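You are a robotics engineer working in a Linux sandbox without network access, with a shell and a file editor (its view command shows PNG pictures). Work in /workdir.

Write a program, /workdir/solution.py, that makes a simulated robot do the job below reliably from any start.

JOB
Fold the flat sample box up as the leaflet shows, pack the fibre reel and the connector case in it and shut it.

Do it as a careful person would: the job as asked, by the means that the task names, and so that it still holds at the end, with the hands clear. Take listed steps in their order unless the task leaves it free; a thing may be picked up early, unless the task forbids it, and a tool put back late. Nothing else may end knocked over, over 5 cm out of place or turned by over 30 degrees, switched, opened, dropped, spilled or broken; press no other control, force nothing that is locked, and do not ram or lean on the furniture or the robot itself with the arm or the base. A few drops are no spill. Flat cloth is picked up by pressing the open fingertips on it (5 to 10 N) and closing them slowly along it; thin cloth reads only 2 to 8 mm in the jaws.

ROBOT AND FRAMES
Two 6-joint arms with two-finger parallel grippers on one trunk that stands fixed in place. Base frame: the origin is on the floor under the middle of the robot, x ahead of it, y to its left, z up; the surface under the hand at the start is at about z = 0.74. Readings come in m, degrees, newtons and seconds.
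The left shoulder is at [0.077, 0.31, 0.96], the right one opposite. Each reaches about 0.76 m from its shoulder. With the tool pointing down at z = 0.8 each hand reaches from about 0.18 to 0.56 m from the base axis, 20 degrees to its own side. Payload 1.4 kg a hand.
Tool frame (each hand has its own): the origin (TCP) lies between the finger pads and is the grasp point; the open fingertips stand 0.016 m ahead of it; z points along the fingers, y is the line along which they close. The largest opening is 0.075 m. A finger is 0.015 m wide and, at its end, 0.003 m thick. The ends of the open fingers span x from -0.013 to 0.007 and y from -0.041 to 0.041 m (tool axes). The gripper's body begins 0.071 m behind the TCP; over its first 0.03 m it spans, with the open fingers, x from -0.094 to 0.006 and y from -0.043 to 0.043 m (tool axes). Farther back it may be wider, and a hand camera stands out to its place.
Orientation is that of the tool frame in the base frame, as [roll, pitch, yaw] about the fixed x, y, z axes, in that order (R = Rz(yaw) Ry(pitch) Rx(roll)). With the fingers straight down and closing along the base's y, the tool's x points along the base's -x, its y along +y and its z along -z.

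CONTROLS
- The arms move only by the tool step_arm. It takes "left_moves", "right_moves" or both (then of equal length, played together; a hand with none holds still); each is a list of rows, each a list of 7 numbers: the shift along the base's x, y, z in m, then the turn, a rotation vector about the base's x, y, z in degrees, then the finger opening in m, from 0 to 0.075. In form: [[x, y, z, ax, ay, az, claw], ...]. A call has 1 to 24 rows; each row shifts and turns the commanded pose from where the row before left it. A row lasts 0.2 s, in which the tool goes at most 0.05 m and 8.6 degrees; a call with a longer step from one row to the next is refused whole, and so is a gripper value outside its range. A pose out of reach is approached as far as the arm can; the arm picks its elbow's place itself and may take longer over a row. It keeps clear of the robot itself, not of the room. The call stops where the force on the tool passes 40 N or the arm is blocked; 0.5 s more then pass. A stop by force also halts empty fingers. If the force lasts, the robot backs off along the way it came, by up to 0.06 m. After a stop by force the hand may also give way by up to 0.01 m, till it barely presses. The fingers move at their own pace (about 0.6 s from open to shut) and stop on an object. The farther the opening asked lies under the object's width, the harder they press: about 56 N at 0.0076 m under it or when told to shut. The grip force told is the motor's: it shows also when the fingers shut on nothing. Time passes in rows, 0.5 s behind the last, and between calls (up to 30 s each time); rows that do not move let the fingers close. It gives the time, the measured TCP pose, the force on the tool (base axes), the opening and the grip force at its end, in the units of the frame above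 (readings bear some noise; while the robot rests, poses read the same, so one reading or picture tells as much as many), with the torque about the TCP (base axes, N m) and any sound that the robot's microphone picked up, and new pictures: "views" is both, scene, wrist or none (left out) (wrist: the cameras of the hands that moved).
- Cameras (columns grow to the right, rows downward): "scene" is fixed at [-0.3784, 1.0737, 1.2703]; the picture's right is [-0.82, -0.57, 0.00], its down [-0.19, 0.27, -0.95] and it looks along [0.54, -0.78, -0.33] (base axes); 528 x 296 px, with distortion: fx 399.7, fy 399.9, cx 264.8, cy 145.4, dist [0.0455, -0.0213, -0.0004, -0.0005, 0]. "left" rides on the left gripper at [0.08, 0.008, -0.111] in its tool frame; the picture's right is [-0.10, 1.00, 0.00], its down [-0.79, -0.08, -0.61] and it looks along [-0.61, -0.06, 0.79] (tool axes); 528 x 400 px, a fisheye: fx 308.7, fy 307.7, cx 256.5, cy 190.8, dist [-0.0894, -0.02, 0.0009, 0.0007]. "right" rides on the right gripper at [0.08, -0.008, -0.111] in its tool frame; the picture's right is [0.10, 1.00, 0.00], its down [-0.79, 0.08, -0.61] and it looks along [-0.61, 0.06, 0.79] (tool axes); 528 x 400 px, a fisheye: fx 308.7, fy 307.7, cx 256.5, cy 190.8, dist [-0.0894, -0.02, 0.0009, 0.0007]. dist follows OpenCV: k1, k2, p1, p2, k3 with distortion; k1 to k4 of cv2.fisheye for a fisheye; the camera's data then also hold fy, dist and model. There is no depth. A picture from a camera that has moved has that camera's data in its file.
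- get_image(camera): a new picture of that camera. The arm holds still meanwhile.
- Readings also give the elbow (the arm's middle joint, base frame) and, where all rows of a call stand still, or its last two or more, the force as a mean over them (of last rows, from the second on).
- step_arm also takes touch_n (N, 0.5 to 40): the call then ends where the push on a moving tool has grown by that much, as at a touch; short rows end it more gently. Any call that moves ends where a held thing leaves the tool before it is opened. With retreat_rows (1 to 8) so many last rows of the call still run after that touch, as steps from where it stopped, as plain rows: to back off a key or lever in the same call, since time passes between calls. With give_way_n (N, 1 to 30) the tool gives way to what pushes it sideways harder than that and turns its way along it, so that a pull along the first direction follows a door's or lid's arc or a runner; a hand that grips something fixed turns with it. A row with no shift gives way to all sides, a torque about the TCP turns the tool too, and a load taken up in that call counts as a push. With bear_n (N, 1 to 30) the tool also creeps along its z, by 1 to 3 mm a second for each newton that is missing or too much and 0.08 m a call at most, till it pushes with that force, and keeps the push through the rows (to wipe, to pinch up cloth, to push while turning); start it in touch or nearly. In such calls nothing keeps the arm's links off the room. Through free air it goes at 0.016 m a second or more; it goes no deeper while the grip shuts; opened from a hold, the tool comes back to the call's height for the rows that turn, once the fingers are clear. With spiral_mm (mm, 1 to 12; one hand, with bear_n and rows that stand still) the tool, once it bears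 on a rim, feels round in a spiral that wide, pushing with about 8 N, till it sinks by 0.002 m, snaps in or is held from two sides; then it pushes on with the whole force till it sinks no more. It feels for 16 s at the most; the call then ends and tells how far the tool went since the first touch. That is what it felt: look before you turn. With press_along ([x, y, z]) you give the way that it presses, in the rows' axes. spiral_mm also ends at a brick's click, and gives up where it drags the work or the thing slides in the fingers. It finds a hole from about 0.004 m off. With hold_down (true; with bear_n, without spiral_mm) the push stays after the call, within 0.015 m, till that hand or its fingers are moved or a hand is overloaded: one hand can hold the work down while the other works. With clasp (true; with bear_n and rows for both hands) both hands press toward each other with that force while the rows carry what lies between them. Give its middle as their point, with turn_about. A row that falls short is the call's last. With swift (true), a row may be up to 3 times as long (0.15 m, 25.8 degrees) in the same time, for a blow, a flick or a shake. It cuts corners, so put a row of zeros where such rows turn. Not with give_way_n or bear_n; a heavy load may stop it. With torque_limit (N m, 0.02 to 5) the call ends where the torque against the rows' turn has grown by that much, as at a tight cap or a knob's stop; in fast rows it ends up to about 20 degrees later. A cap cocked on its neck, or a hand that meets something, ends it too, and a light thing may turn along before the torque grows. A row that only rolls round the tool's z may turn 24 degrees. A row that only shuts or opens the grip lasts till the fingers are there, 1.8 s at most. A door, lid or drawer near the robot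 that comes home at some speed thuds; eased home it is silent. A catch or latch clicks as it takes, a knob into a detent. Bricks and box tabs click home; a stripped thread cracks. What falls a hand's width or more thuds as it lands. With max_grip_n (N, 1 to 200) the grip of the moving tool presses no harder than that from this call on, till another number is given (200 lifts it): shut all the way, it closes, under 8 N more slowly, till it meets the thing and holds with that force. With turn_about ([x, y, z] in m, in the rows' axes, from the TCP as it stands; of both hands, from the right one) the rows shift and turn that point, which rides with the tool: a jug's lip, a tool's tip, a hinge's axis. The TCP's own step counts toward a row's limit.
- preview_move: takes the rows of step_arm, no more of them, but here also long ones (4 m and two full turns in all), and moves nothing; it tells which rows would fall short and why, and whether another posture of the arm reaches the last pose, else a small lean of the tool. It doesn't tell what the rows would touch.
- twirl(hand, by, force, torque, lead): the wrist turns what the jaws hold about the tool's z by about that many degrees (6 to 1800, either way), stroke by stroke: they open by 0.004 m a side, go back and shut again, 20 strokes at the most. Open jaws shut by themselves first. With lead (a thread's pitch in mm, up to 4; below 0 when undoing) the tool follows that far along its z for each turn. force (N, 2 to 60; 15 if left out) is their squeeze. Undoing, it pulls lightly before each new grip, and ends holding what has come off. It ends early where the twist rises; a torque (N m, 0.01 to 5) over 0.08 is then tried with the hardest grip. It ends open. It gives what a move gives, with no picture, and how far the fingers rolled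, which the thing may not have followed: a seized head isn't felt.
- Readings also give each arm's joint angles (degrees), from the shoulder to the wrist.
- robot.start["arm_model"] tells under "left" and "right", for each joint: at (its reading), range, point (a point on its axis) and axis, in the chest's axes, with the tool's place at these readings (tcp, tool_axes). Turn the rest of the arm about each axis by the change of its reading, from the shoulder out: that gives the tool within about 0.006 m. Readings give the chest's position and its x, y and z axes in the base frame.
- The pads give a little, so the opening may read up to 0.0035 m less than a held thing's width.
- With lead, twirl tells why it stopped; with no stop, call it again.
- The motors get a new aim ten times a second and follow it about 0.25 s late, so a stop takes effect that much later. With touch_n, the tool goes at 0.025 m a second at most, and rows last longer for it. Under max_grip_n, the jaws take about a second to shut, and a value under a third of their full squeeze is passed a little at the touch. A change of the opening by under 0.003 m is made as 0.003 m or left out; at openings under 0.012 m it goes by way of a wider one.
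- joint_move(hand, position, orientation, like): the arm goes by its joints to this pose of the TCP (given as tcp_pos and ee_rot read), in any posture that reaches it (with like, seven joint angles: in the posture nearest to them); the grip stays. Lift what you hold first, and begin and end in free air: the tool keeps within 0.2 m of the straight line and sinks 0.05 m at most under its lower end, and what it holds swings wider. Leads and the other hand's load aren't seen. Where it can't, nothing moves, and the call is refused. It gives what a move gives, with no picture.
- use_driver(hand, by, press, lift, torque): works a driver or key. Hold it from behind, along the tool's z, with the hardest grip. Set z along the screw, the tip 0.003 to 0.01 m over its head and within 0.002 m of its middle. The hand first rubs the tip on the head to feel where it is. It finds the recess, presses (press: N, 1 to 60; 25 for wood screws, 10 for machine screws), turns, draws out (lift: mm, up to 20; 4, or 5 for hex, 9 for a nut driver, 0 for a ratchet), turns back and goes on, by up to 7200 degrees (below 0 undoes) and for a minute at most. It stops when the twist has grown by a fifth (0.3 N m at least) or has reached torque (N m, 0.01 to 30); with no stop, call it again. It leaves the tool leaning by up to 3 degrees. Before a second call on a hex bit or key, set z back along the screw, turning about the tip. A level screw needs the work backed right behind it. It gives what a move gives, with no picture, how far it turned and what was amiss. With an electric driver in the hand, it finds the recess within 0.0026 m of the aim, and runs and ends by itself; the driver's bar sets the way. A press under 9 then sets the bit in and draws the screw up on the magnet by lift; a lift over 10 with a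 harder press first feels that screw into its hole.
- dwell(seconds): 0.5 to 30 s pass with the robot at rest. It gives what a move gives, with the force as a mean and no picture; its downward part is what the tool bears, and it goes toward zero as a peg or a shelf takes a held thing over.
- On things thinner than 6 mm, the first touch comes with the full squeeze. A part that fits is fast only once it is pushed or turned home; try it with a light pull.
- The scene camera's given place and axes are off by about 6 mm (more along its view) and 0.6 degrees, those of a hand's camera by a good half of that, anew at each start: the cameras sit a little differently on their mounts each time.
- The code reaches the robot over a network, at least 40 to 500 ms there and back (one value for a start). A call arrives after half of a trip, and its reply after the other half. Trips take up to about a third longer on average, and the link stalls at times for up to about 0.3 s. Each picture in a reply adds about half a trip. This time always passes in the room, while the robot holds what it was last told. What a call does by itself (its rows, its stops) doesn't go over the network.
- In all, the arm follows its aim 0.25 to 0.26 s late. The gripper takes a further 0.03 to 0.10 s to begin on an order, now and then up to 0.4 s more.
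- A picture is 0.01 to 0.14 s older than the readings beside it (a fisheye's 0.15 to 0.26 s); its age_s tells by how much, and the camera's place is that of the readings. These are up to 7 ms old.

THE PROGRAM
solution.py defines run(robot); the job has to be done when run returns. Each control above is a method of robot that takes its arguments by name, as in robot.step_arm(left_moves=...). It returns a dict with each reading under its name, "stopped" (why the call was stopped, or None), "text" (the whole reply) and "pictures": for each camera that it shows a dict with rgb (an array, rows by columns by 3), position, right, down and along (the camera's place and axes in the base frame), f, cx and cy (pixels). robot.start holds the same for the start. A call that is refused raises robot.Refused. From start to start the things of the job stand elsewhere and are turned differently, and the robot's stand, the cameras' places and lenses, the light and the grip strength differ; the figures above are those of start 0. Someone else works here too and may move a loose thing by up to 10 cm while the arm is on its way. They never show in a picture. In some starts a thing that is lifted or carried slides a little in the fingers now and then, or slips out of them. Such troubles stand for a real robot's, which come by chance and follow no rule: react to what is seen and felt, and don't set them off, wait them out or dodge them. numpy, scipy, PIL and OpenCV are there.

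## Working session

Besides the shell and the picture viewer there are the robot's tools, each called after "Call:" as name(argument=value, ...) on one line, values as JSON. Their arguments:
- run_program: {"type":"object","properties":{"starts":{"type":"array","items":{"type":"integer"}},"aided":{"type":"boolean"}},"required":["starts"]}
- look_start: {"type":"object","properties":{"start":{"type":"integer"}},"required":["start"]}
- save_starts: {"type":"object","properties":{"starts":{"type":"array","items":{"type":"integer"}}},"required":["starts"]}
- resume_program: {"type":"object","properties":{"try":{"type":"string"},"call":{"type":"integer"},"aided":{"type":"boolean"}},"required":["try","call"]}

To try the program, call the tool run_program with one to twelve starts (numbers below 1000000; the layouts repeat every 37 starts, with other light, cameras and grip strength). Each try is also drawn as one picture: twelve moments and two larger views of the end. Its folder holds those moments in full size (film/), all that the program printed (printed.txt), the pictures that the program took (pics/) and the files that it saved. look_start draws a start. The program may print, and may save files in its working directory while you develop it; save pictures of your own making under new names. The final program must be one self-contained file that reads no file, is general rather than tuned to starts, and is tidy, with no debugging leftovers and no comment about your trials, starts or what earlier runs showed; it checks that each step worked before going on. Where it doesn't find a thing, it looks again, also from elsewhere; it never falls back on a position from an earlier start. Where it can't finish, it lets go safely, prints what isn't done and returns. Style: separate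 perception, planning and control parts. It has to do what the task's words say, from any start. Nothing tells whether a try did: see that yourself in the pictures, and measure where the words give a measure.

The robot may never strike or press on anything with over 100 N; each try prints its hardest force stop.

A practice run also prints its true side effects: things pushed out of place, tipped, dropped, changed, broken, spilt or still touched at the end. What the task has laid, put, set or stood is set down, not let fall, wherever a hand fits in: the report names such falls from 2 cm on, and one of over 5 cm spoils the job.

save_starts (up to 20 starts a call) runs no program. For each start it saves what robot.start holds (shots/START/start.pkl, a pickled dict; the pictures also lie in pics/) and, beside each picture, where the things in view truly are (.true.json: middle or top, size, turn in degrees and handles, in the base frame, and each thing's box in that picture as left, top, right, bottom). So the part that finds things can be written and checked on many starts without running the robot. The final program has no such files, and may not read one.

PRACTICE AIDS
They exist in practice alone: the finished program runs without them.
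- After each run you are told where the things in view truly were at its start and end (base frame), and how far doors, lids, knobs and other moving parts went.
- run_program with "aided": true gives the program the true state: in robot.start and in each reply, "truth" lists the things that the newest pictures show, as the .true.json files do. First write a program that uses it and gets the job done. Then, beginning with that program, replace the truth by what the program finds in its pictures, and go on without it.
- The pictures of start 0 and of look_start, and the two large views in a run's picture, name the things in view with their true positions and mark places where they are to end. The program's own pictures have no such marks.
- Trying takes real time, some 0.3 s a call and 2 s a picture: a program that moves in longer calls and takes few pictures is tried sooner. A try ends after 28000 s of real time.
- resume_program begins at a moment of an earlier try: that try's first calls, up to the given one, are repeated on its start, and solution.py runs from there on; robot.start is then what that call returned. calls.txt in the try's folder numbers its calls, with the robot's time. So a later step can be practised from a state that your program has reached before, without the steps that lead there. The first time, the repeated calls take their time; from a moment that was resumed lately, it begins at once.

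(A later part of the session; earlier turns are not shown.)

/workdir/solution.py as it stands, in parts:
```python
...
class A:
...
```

View /tmp/a.png

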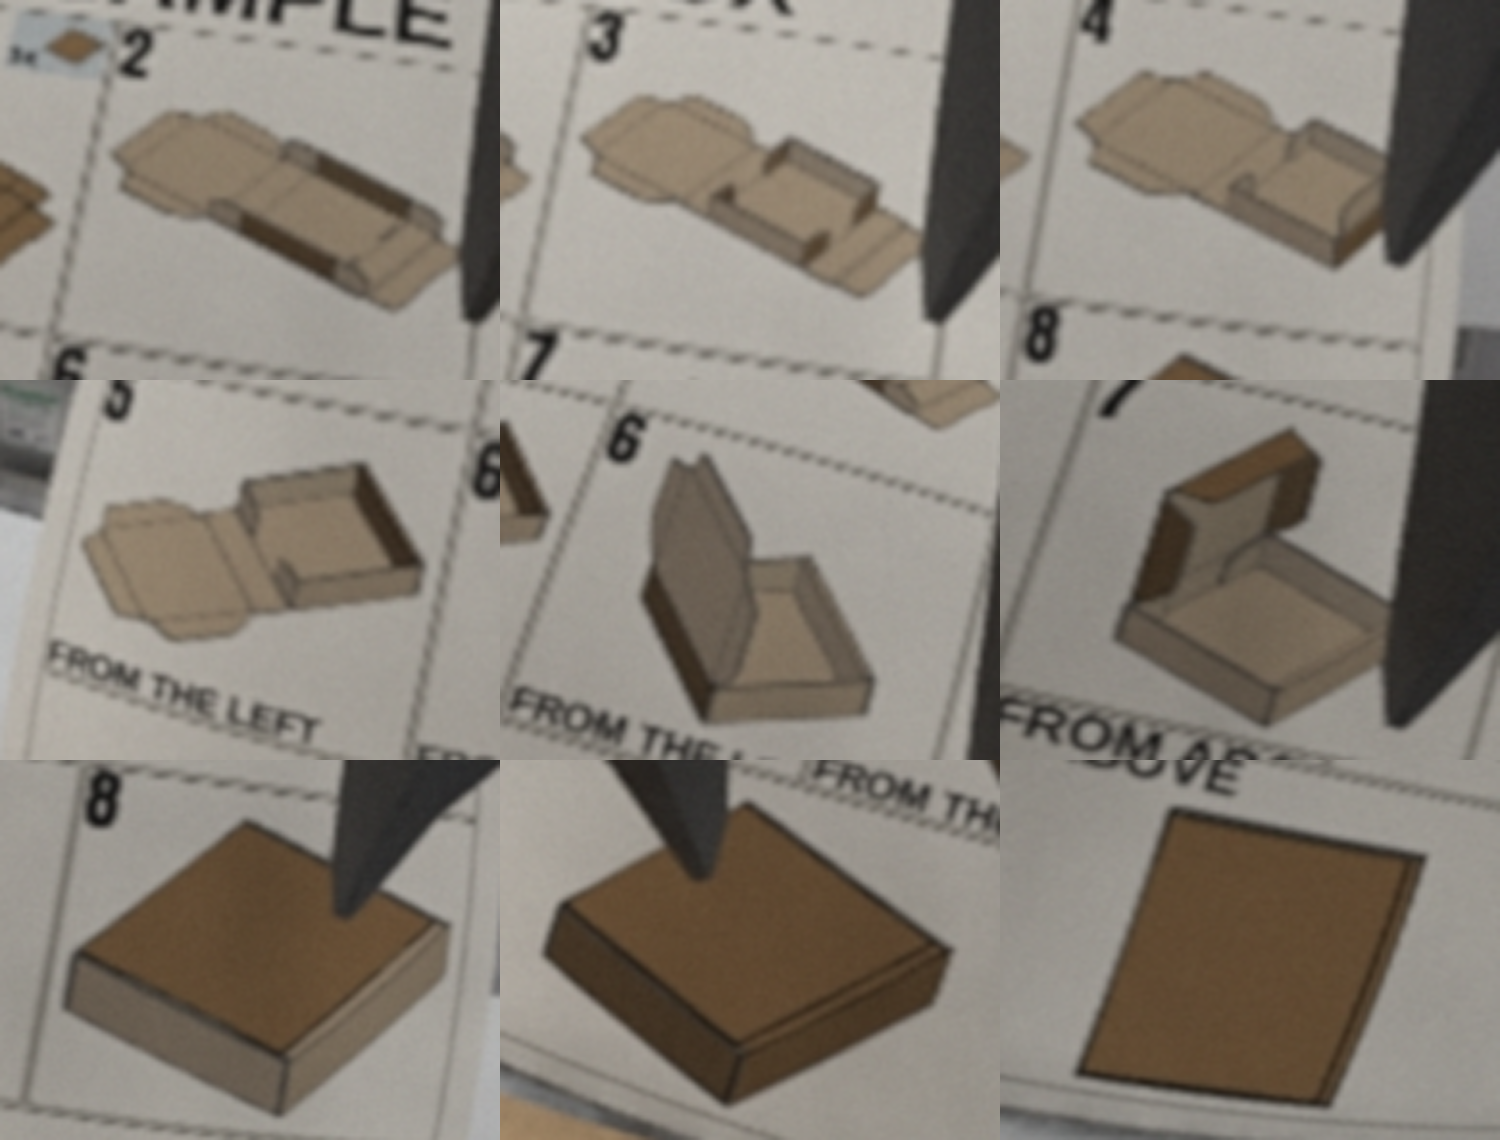

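View /tmp/b.png

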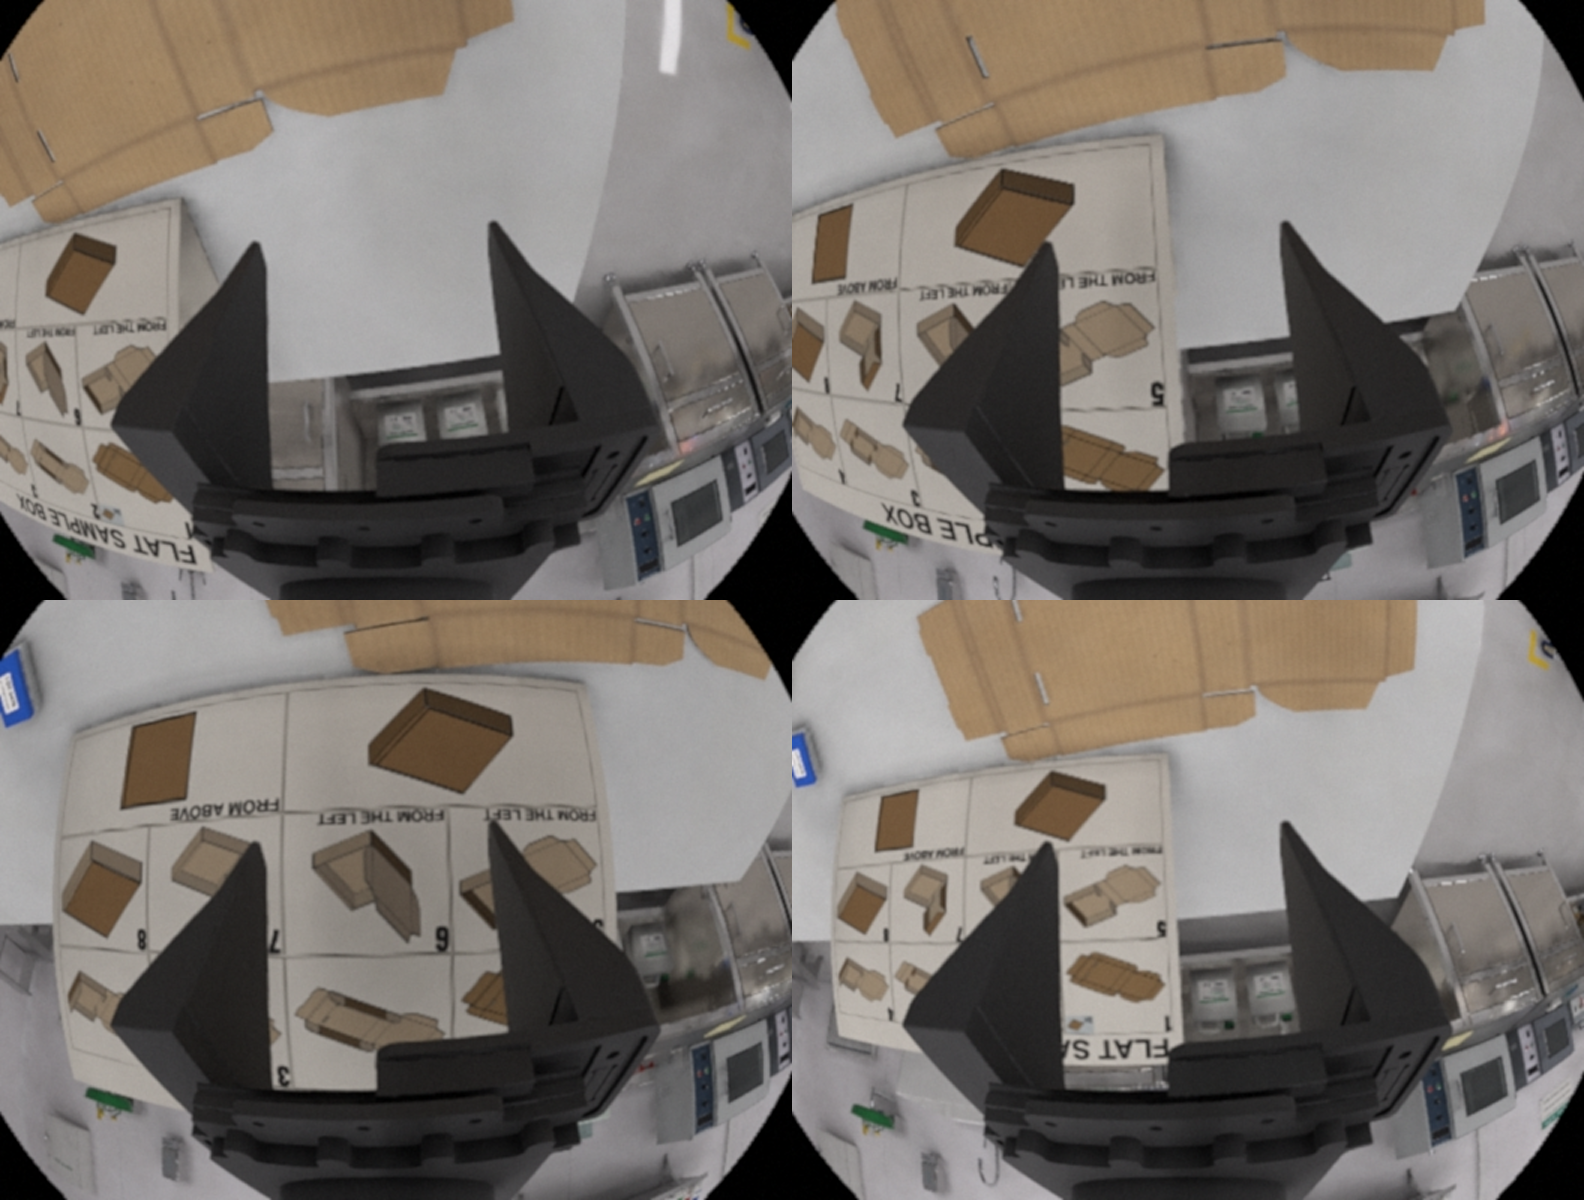

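```bash
cd /workdir; cat > dev/dims.py <<'E'
import json,pickle,sys,glob,numpy as np,collections
acc=collections.defaultdict(list)
for s in range(37):
    T={}
    for c in ['scene','left','right']:
        for t in json.load(open(f'shots/{s}/pics/000_{c}.true.json'))['things']: T[t['name']]=t
    b=T['flat sample box']; c=np.array(b['centre']); a=np.radians(b['yaw'])
    if 'flat sample box lid flap' in T:
        d=np.array(T['flat sample box lid flap']['centre'])-c; a=np.arctan2(d[1],d[0])-np.pi/2
    R=np.array([[np.cos(a),-np.sin(a),0],[np.sin(a),np.cos(a),0],[0,0,1]])
    for n,t in T.items():
        if 'pivot' in t:
            acc[n+' pivot'].append((np.array(t['pivot'])-c)@R); acc[n+' centre'].append((np.array(t['centre'])-c)@R)
            acc[n+' axis'].append(np.array(t['axis'])@R)
            if 'handles' in t: acc[n+' handle'].append((np.array(t['handles'][0])-c)@R)
        if 'top' in t: acc[n].append((np.array(t['top'])-c)@R)
for k in sorted(acc): print(k[16:].ljust(28),len(acc[k]),(np.mean(acc[k],0)*1000).round(1),(np.std(acc[k],0)*1000).round(1))
for s in (0,5,9):
  d=pickle.load(open(f'shots/{s}/start.pkl','rb'))
  for h in ('left','right'):
    m=d['arm_model'][h]
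    from scipy.spatial.transform import Rotation as Rot
    P=np.array(m['point']);A=np.array(m['axis']);tcp=np.array(m['tcp']);ax=np.array(m['tool_axes'])
    for j in range(6,-1,-1):
        if j==2: continue
        R=Rot.from_rotvec(-A[j]/np.linalg.norm(A[j])*np.radians(m['at'][j]))
        P[j+1:]=R.apply(P[j+1:]-P[j])+P[j] if j<6 else P[j+1:]
        if j<6:A[j+1:]=R.apply(A[j+1:])
        tcp=R.apply(tcp-P[j])+P[j]; ax=R.apply(ax)
    if s==0 or h=='left': print(h,P.round(4).tolist(),A.round(3).tolist(),tcp.round(4),ax.round(3).tolist())
E
python3 dev/dims.py
```

```text
back wall axis               32 [ 9.997e+02 -1.000e-01  0.000e+00] [2.7 5.4 0. ]
back wall centre             32 [ 0.  98.3  0. ] [0.6 0.4 0. ]
back wall pivot              32 [-0.  76.6  0. ] [0.5 0.4 0. ]
front wall axis              35 [-9.995e+02 -6.000e-01  0.000e+00] [2.7 5.3 0. ]
front wall centre            35 [ -0.  -98.3   0. ] [0.6 0.4 0. ]
front wall pivot             35 [ -0.1 -76.6   0. ] [0.4 0.5 0. ]
inner wall axis              29 [-9.999e+02 -6.000e-01  0.000e+00] [2.6 5.8 0. ]
inner wall centre            29 [-1.000e-01 -1.476e+02  0.000e+00] [0.8 0.5 0. ]
inner wall handle            29 [  -0.  -160.6    0. ] [0.9 0.4 0. ]
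inner wall pivot             29 [  -0.  -126.3    0. ] [0.6 0.4 0. ]
inside                       37 [-0.1  1.7  2. ] [0.5 0.5 0. ]
left back ear axis           32 [ 9.997e+02 -1.000e-01  0.000e+00] [2.7 5.4 0. ]
left back ear centre         32 [-108.    97.7    0. ] [0.6 0.5 0. ]
left back ear handle         32 [-99.1 115.8   0. ] [0.7 0.6 0. ]
left back ear pivot          32 [-108.8   73.2    0. ] [0.5 0.5 0. ]
left front ear axis          27 [-9.995e+02  1.000e-01  0.000e+00] [2.8 5.6 0. ]
left front ear centre        27 [-108.1 -100.3    0. ] [0.6 0.6 0. ]
left front ear handle        27 [ -99.1 -121.1    0. ] [0.7 0.6 0. ]
left front ear pivot         27 [-108.8  -73.1    0. ] [0.6 0.5 0. ]
left lid wing axis           24 [-7.000e-01  9.996e+02  0.000e+00] [5.8 2.8 0. ]
left lid wing centre         24 [-98.5 194.1   0. ] [1.  0.5 0. ]
left lid wing handle         24 [-109.1  203.6    0. ] [1.  0.5 0. ]
left lid wing pivot          24 [-82.2 191.3   0. ] [1.  0.5 0. ]
left side axis               31 [-3.000e-01  9.995e+02  0.000e+00] [5.4 2.7 0. ]
left side centre             31 [-108.2   -0.     0. ] [0.4 0.7 0. ]
left side pivot              31 [-86.7   0.    0. ] [0.4 0.6 0. ]
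lid axis                     32 [ 9.997e+02 -1.000e-01  0.000e+00] [2.7 5.4 0. ]
lid centre                   32 [-1.000e-01  1.912e+02  0.000e+00] [1.  0.4 0. ]
lid flap axis                13 [9.999e+02 1.000e-01 0.000e+00] [2.3 3.6 0. ]
lid flap centre              13 [  0.  279.9   0. ] [0.  0.5 0. ]
lid flap handle              13 [-1.000e-01  2.895e+02  0.000e+00] [0.3 0.3 0. ]
lid flap pivot               13 [-1.000e-01  2.626e+02  0.000e+00] [0.3 0.5 0. ]
lid pivot                    32 [-1.000e-01  1.196e+02  0.000e+00] [0.6 0.4 0. ]
right back ear axis          32 [9.996e+02 1.000e-01 0.000e+00] [2.7 5.3 0. ]
right back ear centre        32 [107.8  97.7   0. ] [0.5 0.7 0. ]
right back ear handle        32 [103.7 115.8   0. ] [0.6 0.6 0. ]
right back ear pivot         32 [108.7  73.2   0. ] [0.5 0.7 0. ]
right front ear axis         27 [-999.3   -1.     0. ] [2.5 4.9 0. ]
right front ear centre       27 [ 107.9 -100.1    0. ] [0.5 0.7 0. ]
right front ear handle       27 [ 103.7 -121.1    0. ] [0.7 0.6 0. ]
right front ear pivot        27 [108.6 -73.    0. ] [0.5 0.8 0. ]
right lid wing axis          24 [-4.000e-01 -9.995e+02  0.000e+00] [4.9 2.6 0. ]
right lid wing centre        24 [ 98.2 194.    0. ] [0.8 0.5 0. ]
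right lid wing handle        24 [108.9 203.6   0. ] [0.9 0.6 0. ]
right lid wing pivot         24 [ 82.2 191.3   0. ] [0.8 0.4 0. ]
right side axis              32 [   1.1 -999.3    0. ] [5.3 2.6 0. ]
right side centre            32 [108.    0.2   0. ] [0.4 0.6 0. ]
right side pivot             32 [86.4  0.1  0. ] [0.4 0.6 0. ]
wall top axis                35 [-9.995e+02 -6.000e-01  0.000e+00] [2.7 5.3 0. ]
wall top centre              35 [  -0.  -123.1    0. ] [0.6 0.5 0. ]
wall top pivot               35 [   0.  -119.5    0. ] [0.6 0.4 0. ]
left [[0.06, 0.3, -0.0409], [0.08, 0.2999, 0.0], [0.08, 0.2999, 0.0], [0.08, 0.3, 0.264], [0.02, 0.3, 0.5091], [-0.0195, 0.3, 0.5831], [0.02, 0.2647, 0.5831]] [[0.0, 0.0, -1.0], [-0.0, 1.0, 0.0], [0.0, 0.0, 0.0], [-0.0, 1.0, 0.0], [-0.0, 1.0, 0.0], [-1.0, -0.0, 0.0], [-0.0, 1.0, -0.0]] [0.064  0.1337 0.5831] [[1.0, -0.0, -0.0], [0.0, 0.0, 1.0], [0.0, -1.0, 0.0]]
right [[0.06, -0.3, -0.0409], [0.0801, -0.2999, 0.0], [0.0801, -0.2999, 0.0], [0.08, -0.2999, 0.2639], [0.0199, -0.3, 0.509], [-0.0196, -0.3, 0.583], [0.02, -0.2647, 0.583]] [[0.0, 0.0, 1.0], [-0.0, 1.0, 0.0], [0.0, 0.0, 0.0], [-0.0, 1.0, 0.0], [-0.0, 1.0, -0.0], [1.0, 0.0, 0.0], [0.0, 1.0, 0.0]] [ 0.064  -0.1337  0.583 ] [[1.0, -0.0, 0.0], [0.0, -0.0, -1.0], [0.0, 1.0, 0.0]]
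left [[0.06, 0.3, -0.0409], [0.08, 0.3, -0.0], [0.08, 0.3, -0.0], [0.08, 0.2999, 0.264], [0.02, 0.2999, 0.509], [-0.0195, 0.3, 0.5829], [0.02, 0.2647, 0.5829]] [[0.0, 0.0, -1.0], [-0.0, 1.0, 0.0], [0.0, 0.0, 0.0], [-0.0, 1.0, 0.0], [-0.0, 1.0, 0.0], [-1.0, -0.0, -0.0], [-0.0, 1.0, 0.0]] [0.064  0.1336 0.583 ] [[1.0, 0.0, 0.0], [-0.0, 0.0, 1.0], [0.0, -1.0, -0.0]]
left [[0.06, 0.3, -0.0409], [0.08, 0.3, 0.0], [0.08, 0.3, 0.0], [0.08, 0.3, 0.264], [0.02, 0.3, 0.509], [-0.0194, 0.3, 0.583], [0.0201, 0.2647, 0.583]] [[0.0, 0.0, -1.0], [-0.0, 1.0, 0.0], [0.0, 0.0, 0.0], [-0.0, 1.0, 0.0], [-0.0, 1.0, 0.0], [-1.0, -0.0, -0.0], [-0.0, 1.0, -0.0]] [0.0641 0.1337 0.583 ] [[1.0, 0.0, 0.0], [-0.0, 0.0, 1.0], [0.0, -1.0, 0.0]]
```

```bash
cd /workdir; cat > dev/common.py <<'E'
import json,pickle,glob,numpy as np,cv2
from scipy.spatial.transform import Rotation as Rot
from scipy.optimize import least_squares
def truth(s):
    T={}
    for c in ['scene','left','right']:
        for t in json.load(open(f'/workdir/shots/{s}/pics/000_{c}.true.json'))['things']: T[t['name']]=t
    return T
def boxpose(T):
    b=T['flat sample box']; c=np.array(b['centre']); c[2]=0.74
    a=np.radians(b['yaw'])
    num=0j
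    for n,xy in (('lid flap',(0,.2799)),('lid',(0,.1912)),('inner wall',(0,-.1476)),('back wall',(0,.0983)),('front wall',(0,-.0983)),('left side',(-.108,0)),('right side',(.108,0))):
        if 'flat sample box '+n in T:
            d=np.array(T['flat sample box '+n]['centre'])-c; num+=complex(d[0],d[1])*complex(xy[0],-xy[1])
    if abs(num)>0:a=np.angle(num)
    M=np.eye(4);M[:3,:3]=Rot.from_euler('z',a).as_matrix();M[:3,3]=c
    return M
def campose(p):
    R=np.array([p['right'],p['down'],p['along']]).T
    u,_,v=np.linalg.svd(R);M=np.eye(4);M[:3,:3]=u@v;M[:3,3]=p['position'];return M
def proj(p,Pc):
    Pc=np.asarray(Pc,float);k=p['dist']
    if p['model']=='fisheye':
        r=np.hypot(Pc[...,0],Pc[...,1])+1e-12;t=np.arctan2(r,Pc[...,2]);t2=t*t
        s=t*(1+t2*(k[0]+t2*(k[1]+t2*(k[2]+t2*k[3]))))/r
        x,y=Pc[...,0]*s,Pc[...,1]*s
    else:
        a,b=Pc[...,0]/Pc[...,2],Pc[...,1]/Pc[...,2];r2=a*a+b*b;s=1+r2*(k[0]+r2*(k[1]+r2*k[4]))
        x=a*s+2*k[2]*a*b+k[3]*(r2+2*a*a);y=b*s+k[2]*(r2+2*b*b)+2*k[3]*a*b
    return np.stack([p['f']*x+p['cx'],p['fy']*y+p['cy']],-1)
def tr(M,P): return np.asarray(P)@M[:3,:3].T+M[:3,3]
inv=np.linalg.inv
def se3(v):
    M=np.eye(4);M[:3,:3]=Rot.from_rotvec(v[3:]).as_matrix();M[:3,3]=v[:3];return M
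def rectify(p,Mcb,res=0.0005,X=(-.15,.15),Y=(-.19,.32),z=.003):
    xs=np.arange(X[0],X[1],res);ys=np.arange(Y[0],Y[1],res)
    P=np.stack([*np.meshgrid(xs,ys,indexing='ij'),np.full((len(xs),len(ys)),z)],-1)
    uv=proj(p,tr(Mcb,P)).astype(np.float32)
    return cv2.remap(p['rgb'],uv[...,0],uv[...,1],cv2.INTER_CUBIC)
def load(f):
    p=json.load(open(f[:-4]+'.json'));p['rgb']=cv2.imread(f)[...,::-1].copy();return p
def save(f,im): cv2.imwrite(f,np.ascontiguousarray(im[...,::-1]))
def grid(ims,n):
    ims=list(ims)
    while len(ims)%n: ims.append(ims[0]*0)
    return np.vstack([np.hstack(ims[i:i+n]) for i in range(0,len(ims),n)])
E
cd dev; python3 -c "
from common import *
ims=[]
for s in [1,2,5,9,10,14]:
    d=pickle.load(open(f'../shots/{s}/start.pkl','rb'));p=d['pictures']['left']
    im=rectify(p,inv(campose(p))@boxpose(truth(s)),res=.0007)
    for X in(-.0865,.0865): cv2.line(im,(0,int((X+.15)/.0007)),(2000,int((X+.15)/.0007)),(255,0,0),1)
    for Y in(-.0765,.0765): cv2.line(im,(int((Y+.19)/.0007),0),(int((Y+.19)/.0007),2000),(255,0,0),1)
    ims.append(im)
save('/tmp/a.png',grid(ims,2))
"
```

```text
(no output)
```

View /tmp/a.png

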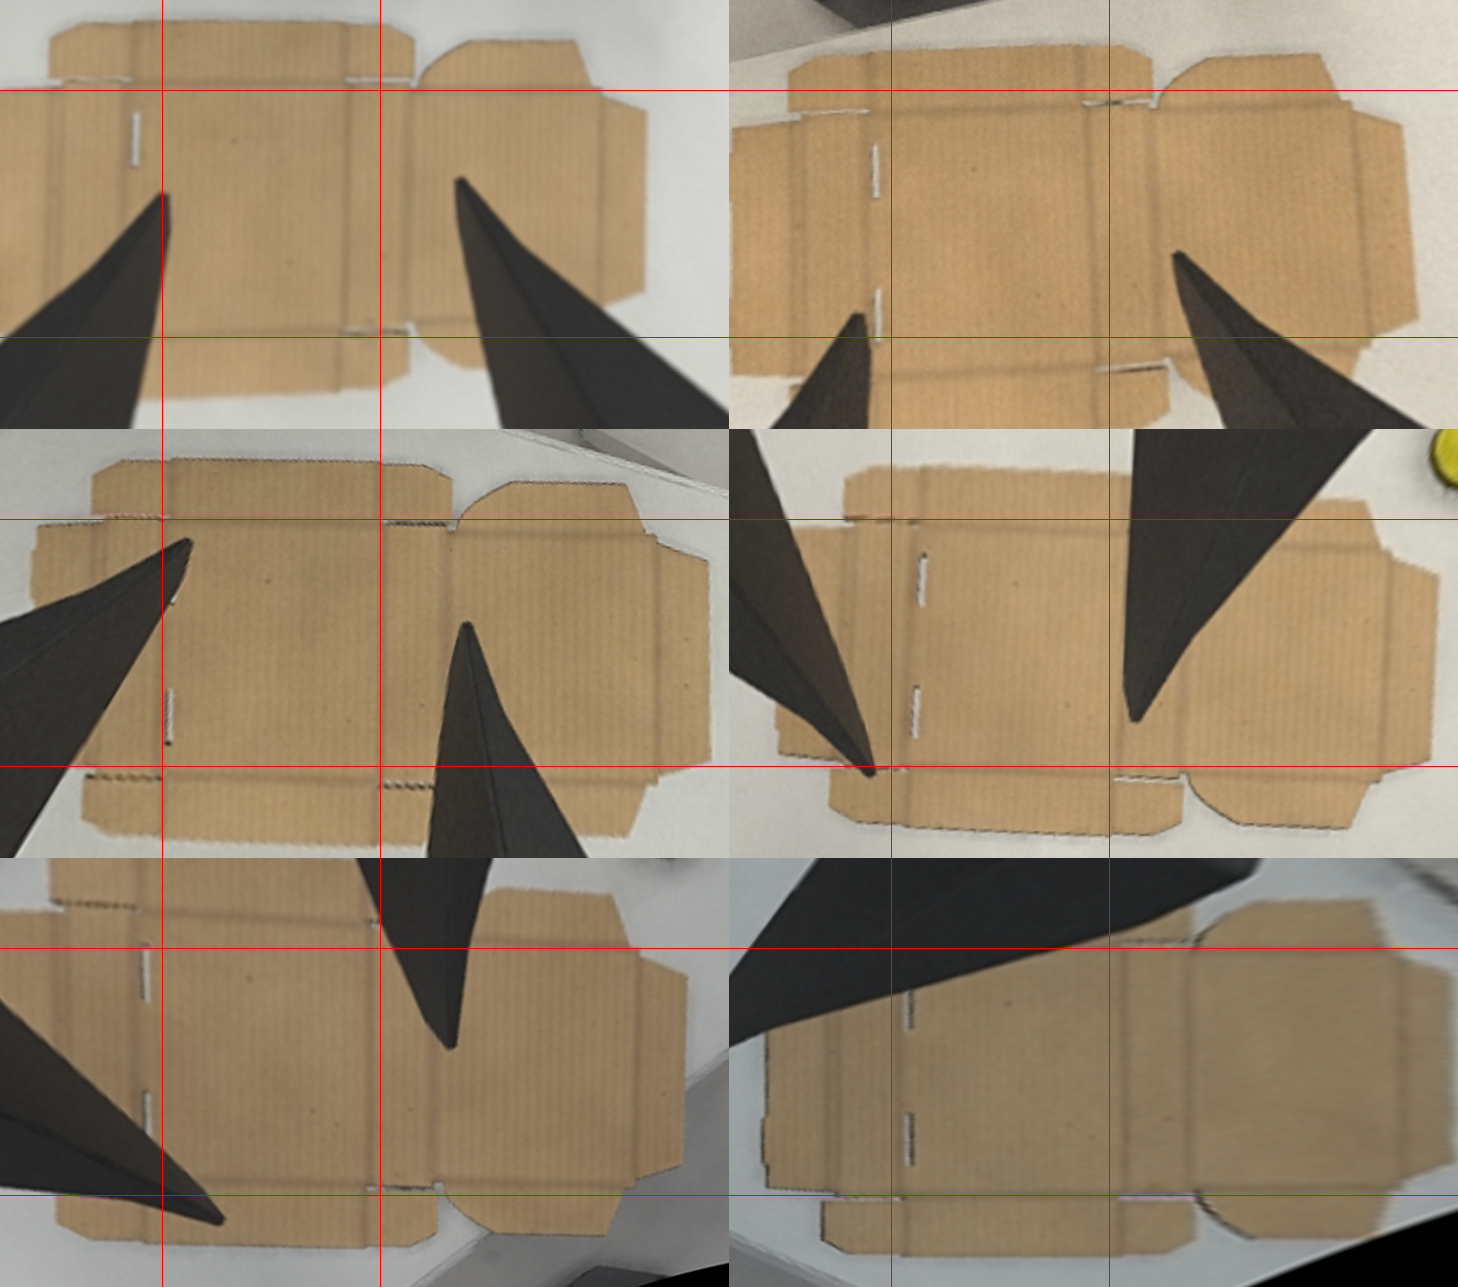

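```bash
cd /workdir/dev; cat > fit0.py <<'E'
from common import *
from scipy.ndimage import map_coordinates as mc
half=np.array([(0,-168),(25,-168),(27,-171),(60,-171),(62,-168),(84,-168),(84,-129),(89,-128),(116,-128),(127,-107),(127,-74),(129.7,-73),(129.7,73),(127,74),(127,103),(116,123),(89,123),(84,124),(100,137),(117,162),(117,243),(84,255),(82,262),(79,263),(65,297.5),(0,297.5)])/1000
def outline(h): return np.vstack([h,h[::-1][1:-1]*[-1,1]])
def samples(segs,step=.004,trim=.003):
    P=[];N=[]
    for a,b in segs:
        a=np.array(a);b=np.array(b);L=np.linalg.norm(b-a)
        if L<2*trim+.001: continue
        t=(b-a)/L
        for s in np.linspace(trim,L-trim,max(1,int(L/step))): P.append([*(a+t*s),.003]);N.append([t[1],-t[0],0])
    return np.array(P),np.array(N)
O=outline(half)
PO,NO=samples(zip(O,np.roll(O,-1,0)))
cre=[((-.08,y),(.08,y)) for y in(-.0765,.0765,.1196,.2626)][1:]+[((x,-.07),(x,.07)) for x in(-.0865,.0865)]+[((x,.13),(x,.25)) for x in(-.0822,.0822)]+[((s*.092,y),(s*.125,y)) for s in(-1,1) for y in(-.0731,.0731)]+[((-.02,-.0765),(.02,-.0765))]
PC,NC=samples(cre)
def chroma(rgb):
    f=rgb.astype(np.float32);return (f[...,0]-f[...,2])/(f.sum(-1)+20)
def coarse(p,Mcb):
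    res=.003;X=(-.22,.22);Y=(-.26,.39)
    im=rectify(p,Mcb,res,X,Y);c=chroma(im);v=im.mean(-1)
    b=(c>.09)&(v>60);m=np.where(b,1,np.where(v>70,-1,0)).astype(np.float32)
    best=(-1e9,)
    for a in np.arange(-8,8.1,1):
        T=np.zeros((110,180),np.uint8);R=Rot.from_euler('z',a,degrees=True).as_matrix()[:2,:2]
        q=(O@R.T+[.165,.205])/res;cv2.fillPoly(T,[np.round(q[:,::-1]).astype(np.int32)],1)
        T=T.astype(np.float32)*2-cv2.dilate(T,np.ones((7,7)))
        r=cv2.matchTemplate(m,T,cv2.TM_CCORR);i=np.unravel_index(r.argmax(),r.shape)
        if r[i]>best[0]:best=(r[i],a,i)
    _,a,i=best
    return Mcb@se3([X[0]+i[0]*res+.165,Y[0]+i[1]*res+.205,0,0,0,np.radians(a)])
def refine(p,M,ranges=(10,7,4,3,2.5)):
    c=cv2.GaussianBlur(chroma(p['rgb']),(0,0),.7);v=cv2.GaussianBlur(p['rgb'].astype(np.float32).mean(-1),(0,0),.7)
    hi=np.median(v[c>.1])
    bad=cv2.dilate((cv2.medianBlur(v.astype(np.uint8),7)<hi*.55).astype(np.uint8),np.ones((7,7)))
    for rg in ranges:
        obs=[]
        for kind,P,N in(('o',PO,NO),('c',PC,NC)):
            if kind=='c' and rg>5: continue
            uv=proj(p,tr(M,P));T=np.cross(N,[0,0,1]);t=proj(p,tr(M,P+T*.001))-uv;n0=proj(p,tr(M,P+N*.001))-uv
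            t/=np.linalg.norm(t,axis=1)[:,None];n=t[:,::-1]*[1,-1];n*=np.sign((n*n0).sum(1))[:,None]
            s=np.arange(-rg-3,rg+3.01,.25);q=uv[:,None]+n[:,None]*s[None,:,None]
            def prof(im): return sum(mc(im,[q[...,1]+k*t[:,1:],q[...,0]+k*t[:,:1]],order=1) for k in(-1.5,0,1.5))/3
            ok=(uv>4).all(1)&(uv<[523,395]).all(1)&(mc(bad,[uv[:,1],uv[:,0]],order=0)==0)
            if kind=='o': a=prof(c);g=a[:,6:-18]-a[:,18:-6];thr=.04
            else: a=prof(v);g=(a[:,:-24]+a[:,24:])/2-a[:,12:-12];thr=2.5
            i=g.argmax(1);ok&=(g.max(1)>thr)&(i>0)&(i<g.shape[1]-1)
            obs.append((P[ok],(uv+n*s[12:-12][i][:,None])[ok],n[ok],np.full(ok.sum(),.5 if kind=='o' else 1)))
        P,U,n,w=[np.concatenate(x) for x in zip(*obs)]
        f=lambda x:((proj(p,tr(M@se3(x),P))-U)*n).sum(1)*w
        r=least_squares(f,np.zeros(6),loss='soft_l1',f_scale=rg/8,x_scale=[.001]*3+[.005]*3);M=M@se3(r.x)
    return M,len(P),np.median(abs(r.fun))
if __name__=='__main__':
    acc=0;wt=0
    for s in range(37):
        d=pickle.load(open(f'../shots/{s}/start.pkl','rb'));p=d['pictures']['left'];B=boxpose(truth(s))
        M,n,e=refine(p,coarse(p,inv(campose(p))@B))
        C=B@inv(M);C0=campose(p)
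        print(s,n,round(e,2),((C-C0)[:3,3]*1000).round(1),Rot.from_matrix(C[:3,:3]@C0[:3,:3].T).as_rotvec(degrees=True).round(1))
        if n>450 and e<.3:
            im=rectify(p,M,.00035).astype(np.float32);w=cv2.erode((im.mean(-1)>80).astype(np.float32),np.ones((25,25)))[...,None]+1e-3
            acc=acc+im*w;wt=wt+w
    im=(acc/wt).astype(np.uint8);np.save('avg.npy',im)
    im=im.copy();cv2.polylines(im,[np.round((O+[.15,.19])[:,::-1]/.00035).astype(np.int32)],True,(255,0,0),1)
    save('/tmp/a.png',im)
E
python3 fit0.py
```

```text
0 483 0.13 [-8.2  1.7  1.6] [ 3.7 -1.7 -0.1]
1 530 0.25 [ 8.9 -3.7  4.6] [3.8 0.6 1.3]
2 547 0.24 [13.3 10.8  0.8] [ 1.6  3.4 -1.9]
3 598 0.24 [-9.7 -3.2 -7.4] [-3.2 -2.2 -0.8]
4 507 0.24 [-4.8  8.9 -1.6] [-0.1 -2.8 -5. ]
5 519 0.15 [ 6.3  3.1 -2. ] [-1.5  1.2  0.7]
6 543 0.13 [-8.3  1.1 -8.1] [ 0.1 -3.6 -2.2]
7 556 0.24 [7.6 4.4 4.6] [ 2.9  3.  -4.4]
8 517 0.24 [-0.7  4.7 -0.6] [-0.   0.2 -0.2]
9 478 0.24 [-1.1 -2.8  5.8] [ 0.3 -0.2  2.6]
10 515 0.13 [10.5  5.   1.6] [-1.5  3.5  0.5]
11 572 0.24 [-4.5  3.  -0.2] [-1.2  0.1 -0.1]
12 319 0.25 [-5.1 -0.4  5. ] [ 0.5 -0.5  0.5]
13 523 0.25 [-2.8  1.4  1.4] [ 1.6 -1.6 -3.7]
14 432 0.15 [-3.2 -2.5  2.6] [ 1.  -0.1  0.1]
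15 474 0.13 [ 0.1 -7.2  2. ] [-0.9 -0.3  5.9]
16 437 0.25 [ 2.5  6.8 -1.7] [ 1.2 -1.1 -2. ]
17 450 0.13 [-3.1 -0.8 -0.8] [-0.5 -1.6  0.5]
18 546 0.25 [ 3.   5.1 -0.1] [ 2.3  0.9 -3.6]
19 419 0.24 [ 0.4 -0.7 -5.7] [-0.3 -2.7 -1.5]
20 520 0.14 [4.9 1.5 6.9] [-3.6  2.1 -0.7]
21 435 0.12 [-7.2  8.3  3.4] [ 1.3 -0.9 -1.6]
22 510 0.13 [-6.6  1.7 -2.2] [ 2.8 -2.   2.3]
23 596 0.23 [-5.7 -2.  -4.3] [-0.2 -2.7 -0.3]
24 404 0.25 [-5.8  0.4  4.7] [-0.2 -0.6  1.9]
25 519 0.23 [13.2 12.1  6.9] [1.8 6.1 0.6]
26 479 0.24 [ 5.5 -1.5 -4.4] [0.1 0.5 2.1]
27 450 0.13 [ 7.4 -1.7  8.1] [-1.7  3.   0. ]
28 541 0.23 [-5.  -1.7 -0.8] [ 0.7 -2.6  0.3]
29 502 0.14 [-10.9   2.4   3.3] [ 0.2 -3.3  1.8]
30 516 0.24 [ 2.1 -1.2  0.5] [-1.   1.1 -0.1]
31 540 0.14 [ 2.1 10.5  7.2] [ 1.6  0.1 -3.3]
32 505 0.24 [ 2.9 -0.9 -0.9] [0.1 0.1 1.6]
33 566 0.23 [-1.8  1.6 -2.7] [-1.5 -1.6  0.3]
34 524 0.13 [3.9 9.7 7.5] [ 0.6  1.8 -2.2]
35 526 0.24 [ 4.2 -1.5  3.8] [0.5 0.1 2. ]
36 520 0.23 [-0.1 -1.9 -2.3] [-0.9 -1.  -0.2]
```

View /tmp/a.png

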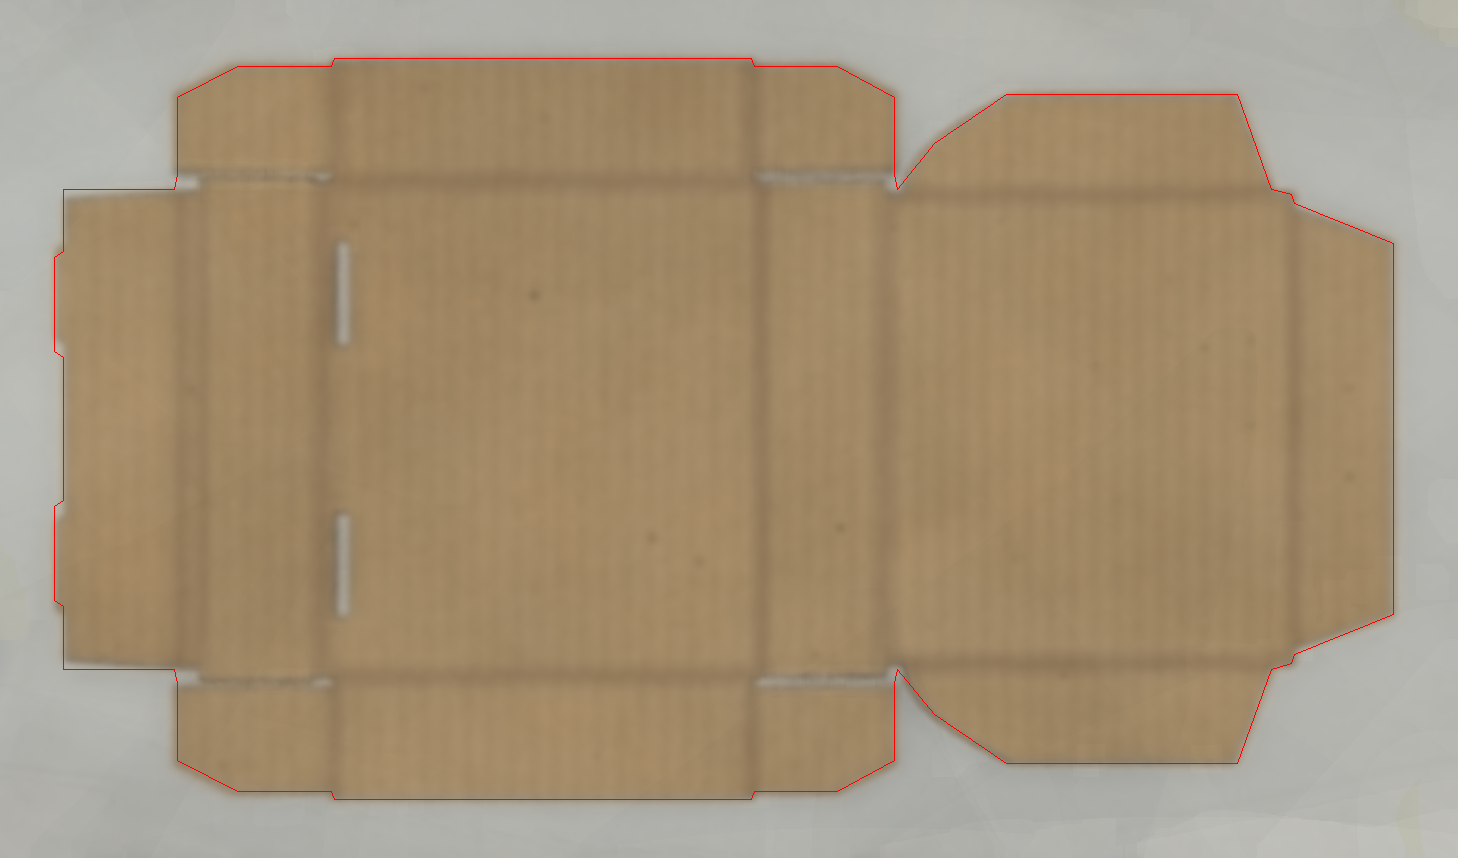

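```bash
cd /workdir/dev; cat > kin.py <<'E'
import numpy as np
from scipy.spatial.transform import Rotation as Rot
AX=np.array([[0,0,-1],[0,1,0],[0,1,0],[0,1,0],[-1,0,0],[0,1,0]],float)
PT=np.array([[.06,.3,.92],[.08,.3,.96],[.08,.3,1.224],[.02,.3,1.469],[.02,.3,1.543],[.02,.3,1.543]])
HOME=np.array([[1,0,0,.064],[0,0,-1,.1337],[0,1,0,1.543],[0,0,0,1]],float)
LIM=np.radians([[-148,173],[-88,118],[2,175],[-88,88],[2,178],[-118,118]])
MIR=np.diag([1.,-1,1,1])
def rotm(a,t):
    K=np.array([[0,-a[2],a[1]],[a[2],0,-a[0]],[-a[1],a[0],0]]);return np.eye(3)+np.sin(t)*K+(1-np.cos(t))*K@K
def chain(q):
    M=np.eye(4);out=[]
    for a,p,t in zip(AX,PT,q):
        R=rotm(a,t);J=np.eye(4);J[:3,:3]=R;J[:3,3]=p-R@p;M=M@J;out.append(M)
    return out
def fk(h,q):
    M=chain(q)[-1]@HOME
    return M if h=='left' else MIR@M@MIR
def ik(h,T):
    if h=='right':T=MIR@T@MIR
    x,y,z,p=T[:3].T
    W=p-.044*x-.1663*z
    az=np.arctan2(W[1]-.3,W[0]-.06);e=np.array([np.cos(az),np.sin(az),0]);n=np.array([-e[1],e[0],0])
    q5=np.arccos(np.clip(-z@n,-1,1))
    s=np.arctan2(-z@e,z[2])*-1
    s=np.arctan2(z@e,z[2])%(2*np.pi)
    th=s
    best=None
    th=s
    u=np.sin(th)*e+np.cos(th)*np.array([0,0,1.])
    return _ik(T,W,az,e,q5,s)
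def _ik(T,W,az,e,q5,s):
    th=s+SG
    r=(W-[.06,.3,0])@e-.02-.074*np.sin(th);hh=W[2]-.96-.074*np.cos(th)
    a=.264;b=np.hypot(.06,.245);g=np.arctan2(.06,.245)
    c=(r*r+hh*hh-a*a-b*b)/(2*a*b)
    if abs(c)>1:return None
    el=np.arccos(c);q2=np.arctan2(r,hh)-np.arctan2(b*np.sin(el),a+b*c);q3=el+g;q4=th-q2-q3
    q=np.array([-az,q2,q3,q4,q5,0]);D=(chain(q)[-1]@HOME)[:3,:3].T@T[:3,:3];q[5]=-np.arctan2(D[1,0],D[0,0])
    return q
SG=0
def pose(r,h):
    M=np.eye(4);M[:3,:3]=Rot.from_euler('xyz',r[h+'_ee_rot'],degrees=True).as_matrix();M[:3,3]=r[h+'_tcp_pos'];return M
def joints(r,h): return np.radians(np.delete(r[h+'_joint angles'],2))
E
python3 -c "
from kin import *
import pickle,re
np.set_printoptions(suppress=True,linewidth=200)
L=pickle.load(open('../runs/003_start0/log.pkl','rb'))
C=[l for l in open('../runs/003_start0/printed.txt') if ' cmd ' in l]
for r,l in zip(L,C):
    h=l.split()[0];a=re.findall(r'\[(.*?)\]',l);p=[float(x) for x in a[0].split(',')];e=[float(x) for x in a[1].split()]
    T=np.eye(4);T[:3,:3]=Rot.from_euler('xyz',e,degrees=True).as_matrix();T[:3,3]=p
    q=joints(r,h);print(h,np.degrees(q),abs(fk(h,q)-pose(r,h)).max().round(4),np.degrees(ik(h,pose(r,h))-q).round(1),np.degrees(ik(h,T)-q).round(1),r[h+'_force'])
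print(L[0].keys(),L[0]['truth'] if 0 else type(L[0]['truth']), L[0]['truth'][0])
"
```

```text
right [ 34.3   1.  114.5  23.4 114.   24.8] 0.0013 [-0.  -0.1  0.   0.  -0.1  0. ] [ 0.3 -1.4  1.3 -3.2  1.8 -0.9] [5.9, 3.9, 1.0]
right [ 27.3  15.5  94.8  26.1 110.1  20.9] 0.0012 [ 0.   0.  -0.   0.  -0.1  0. ] [-0.3  1.4 -1.5  1.9 -1.4 -1.1] [-6.9, -2.8, -3.0]
right [ 38.3  29.2  75.3  35.6 114.5  28.5] 0.0009 [-0.  -0.   0.  -0.   0.  -0.1] [ 0.1  1.1 -1.6  2.3  1.5  0.8] [-7.2, -6.6, -3.6]
right [ 46.8  54.5  29.9  57.3 119.6  36.3] 0.0017 [ 0.  -0.1  0.1 -0.1 -0.   0.1] [ 0.3  1.5 -1.2  3.7  1.6  0.9] [-6.2, -7.4, -3.3]Traceback (most recent call last):
  File "<string>", line 10, in <module>
    q=joints(r,h);print(h,np.degrees(q),abs(fk(h,q)-pose(r,h)).max().round(4),np.degrees(ik(h,pose(r,h))-q).round(1),np.degrees(ik(h,T)-q).round(1),r[h+'_force'])
                                                                                                                                ~~~~~~~^~
TypeError: unsupported operand type(s) for -: 'NoneType' and 'float'
```

```bash
cd /workdir/dev; cat > lib0.py <<'E'
import numpy as np,pickle,time
from kin import *
from common import *
np.set_printoptions(suppress=True,linewidth=200,precision=4)
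DOWN=np.diag([-1.,1,-1])
def T_(p,R):
    M=np.eye(4);M[:3,:3]=R;M[:3,3]=p;return M
def rz(d):return rotm([0,0,1],np.radians(d))
def ry(d):return rotm([0,1,0],np.radians(d))
def rx(d):return rotm([1,0,0],np.radians(d))
class Rob:
    def __init__(s,robot):
        s.robot=robot;s.r=robot.start;s.cmd={h:pose(s.r,h) for h in('left','right')};s.w={h:s.r[h+'_width'] for h in s.cmd}
        s.log=[dict(cmd=dict(s.cmd),r=s.r,path={})]
    def rows(s,h,Ts,w):
        out=[];c=s.cmd[h]
        for T in Ts:
            out.append([*(T[:3,3]-c[:3,3]),*Rot.from_matrix(T[:3,:3]@c[:3,:3].T).as_rotvec(degrees=True),w]);c=T
        s.cmd[h]=c;return [[float(x) for x in r] for r in out]
    def go(s,h,T,w=None,v=.03,a=6,hold=0,**kw):
        if w is not None:s.w[h]=w
        c=s.cmd[h];rv=Rot.from_matrix(T[:3,:3]@c[:3,:3].T).as_rotvec();d=T[:3,3]-c[:3,3]
        n=int(max(np.linalg.norm(d)/v,np.degrees(np.linalg.norm(rv))/a))+1
        Ts=[T_(c[:3,3]+d*t,Rot.from_rotvec(rv*t).as_matrix()@c[:3,:3]) for t in np.arange(1,n+1)/n]+[T]*hold
        while Ts:
            p=Ts[:24];Ts=Ts[24:]
            s.r=s.robot.step_arm(**{h+'_moves':s.rows(h,p,s.w[h])},**(kw if not Ts else {}))
            s.log.append(dict(cmd=dict(s.cmd),r=s.r,path={h:p}))
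            if s.r['stopped']:print('STOP',s.r['stopped'])
        return s.r
    def pic(s,c):
        r=s.robot.get_image(camera=c);s.log.append(dict(cmd=dict(s.cmd),r={**s.r,**r},path={}));return r
    def dump(s): pickle.dump(s.log,open('log.pkl','wb'))
E
cat > ../solution.py <<'E'
import sys; sys.path.insert(0,'/workdir/dev')
from lib0 import *
def run(robot):
    R=Rob(robot);rng=np.random.default_rng(int(abs(robot.start['left_tcp_pos'][0])*1e4))
    T={t['name']:t for t in robot.start['truth']};B=boxpose(T);c=tr(B,[0,.06,0]);t0=time.time()
    R.go('right',T_([.25,-.45,.98],DOWN))
    for h,sg in(('left',1),('right',-1)):
        n=0
        while n<26:
            Rm=rz(rng.uniform(-110,50)*sg)@ry(rng.uniform(-35,45))@rx(rng.uniform(-30,30))@DOWN
            p=np.array([rng.uniform(.2,.48),rng.uniform(-.15,.3)*sg,rng.uniform(.83,.95)])
            Tt=T_(p,Rm);q=ik(h,Tt)
            if q is None or (q<LIM[:,0]+.15).any() or (q>LIM[:,1]-.15).any() or q[2]<.6: continue
            cam=tr(Tt,[.08,0,-.111]);d=(c-cam)@Rm;d/=np.linalg.norm(d)
            if d@[-.35,0,.93]<.86 or tr(Tt,[-.05,0,-.25])[0]>.53 or cam[2]<.87 or min(cam[0],tr(Tt,[-.05,0,-.2])[0])<.2: continue
            R.go(h,Tt,v=rng.choice([.015,.04]),hold=2,views='wrist');n+=1
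        R.go(h,T_([.25,.42*sg,.98],DOWN))
    print('wall',time.time()-t0)
    for w in(.075,.05,.025,0):
        R.go('right',T_([.3,-.3,.85],DOWN),w=w,hold=4,views='wrist')
    R.dump()
E
```

```text
(no output)
```

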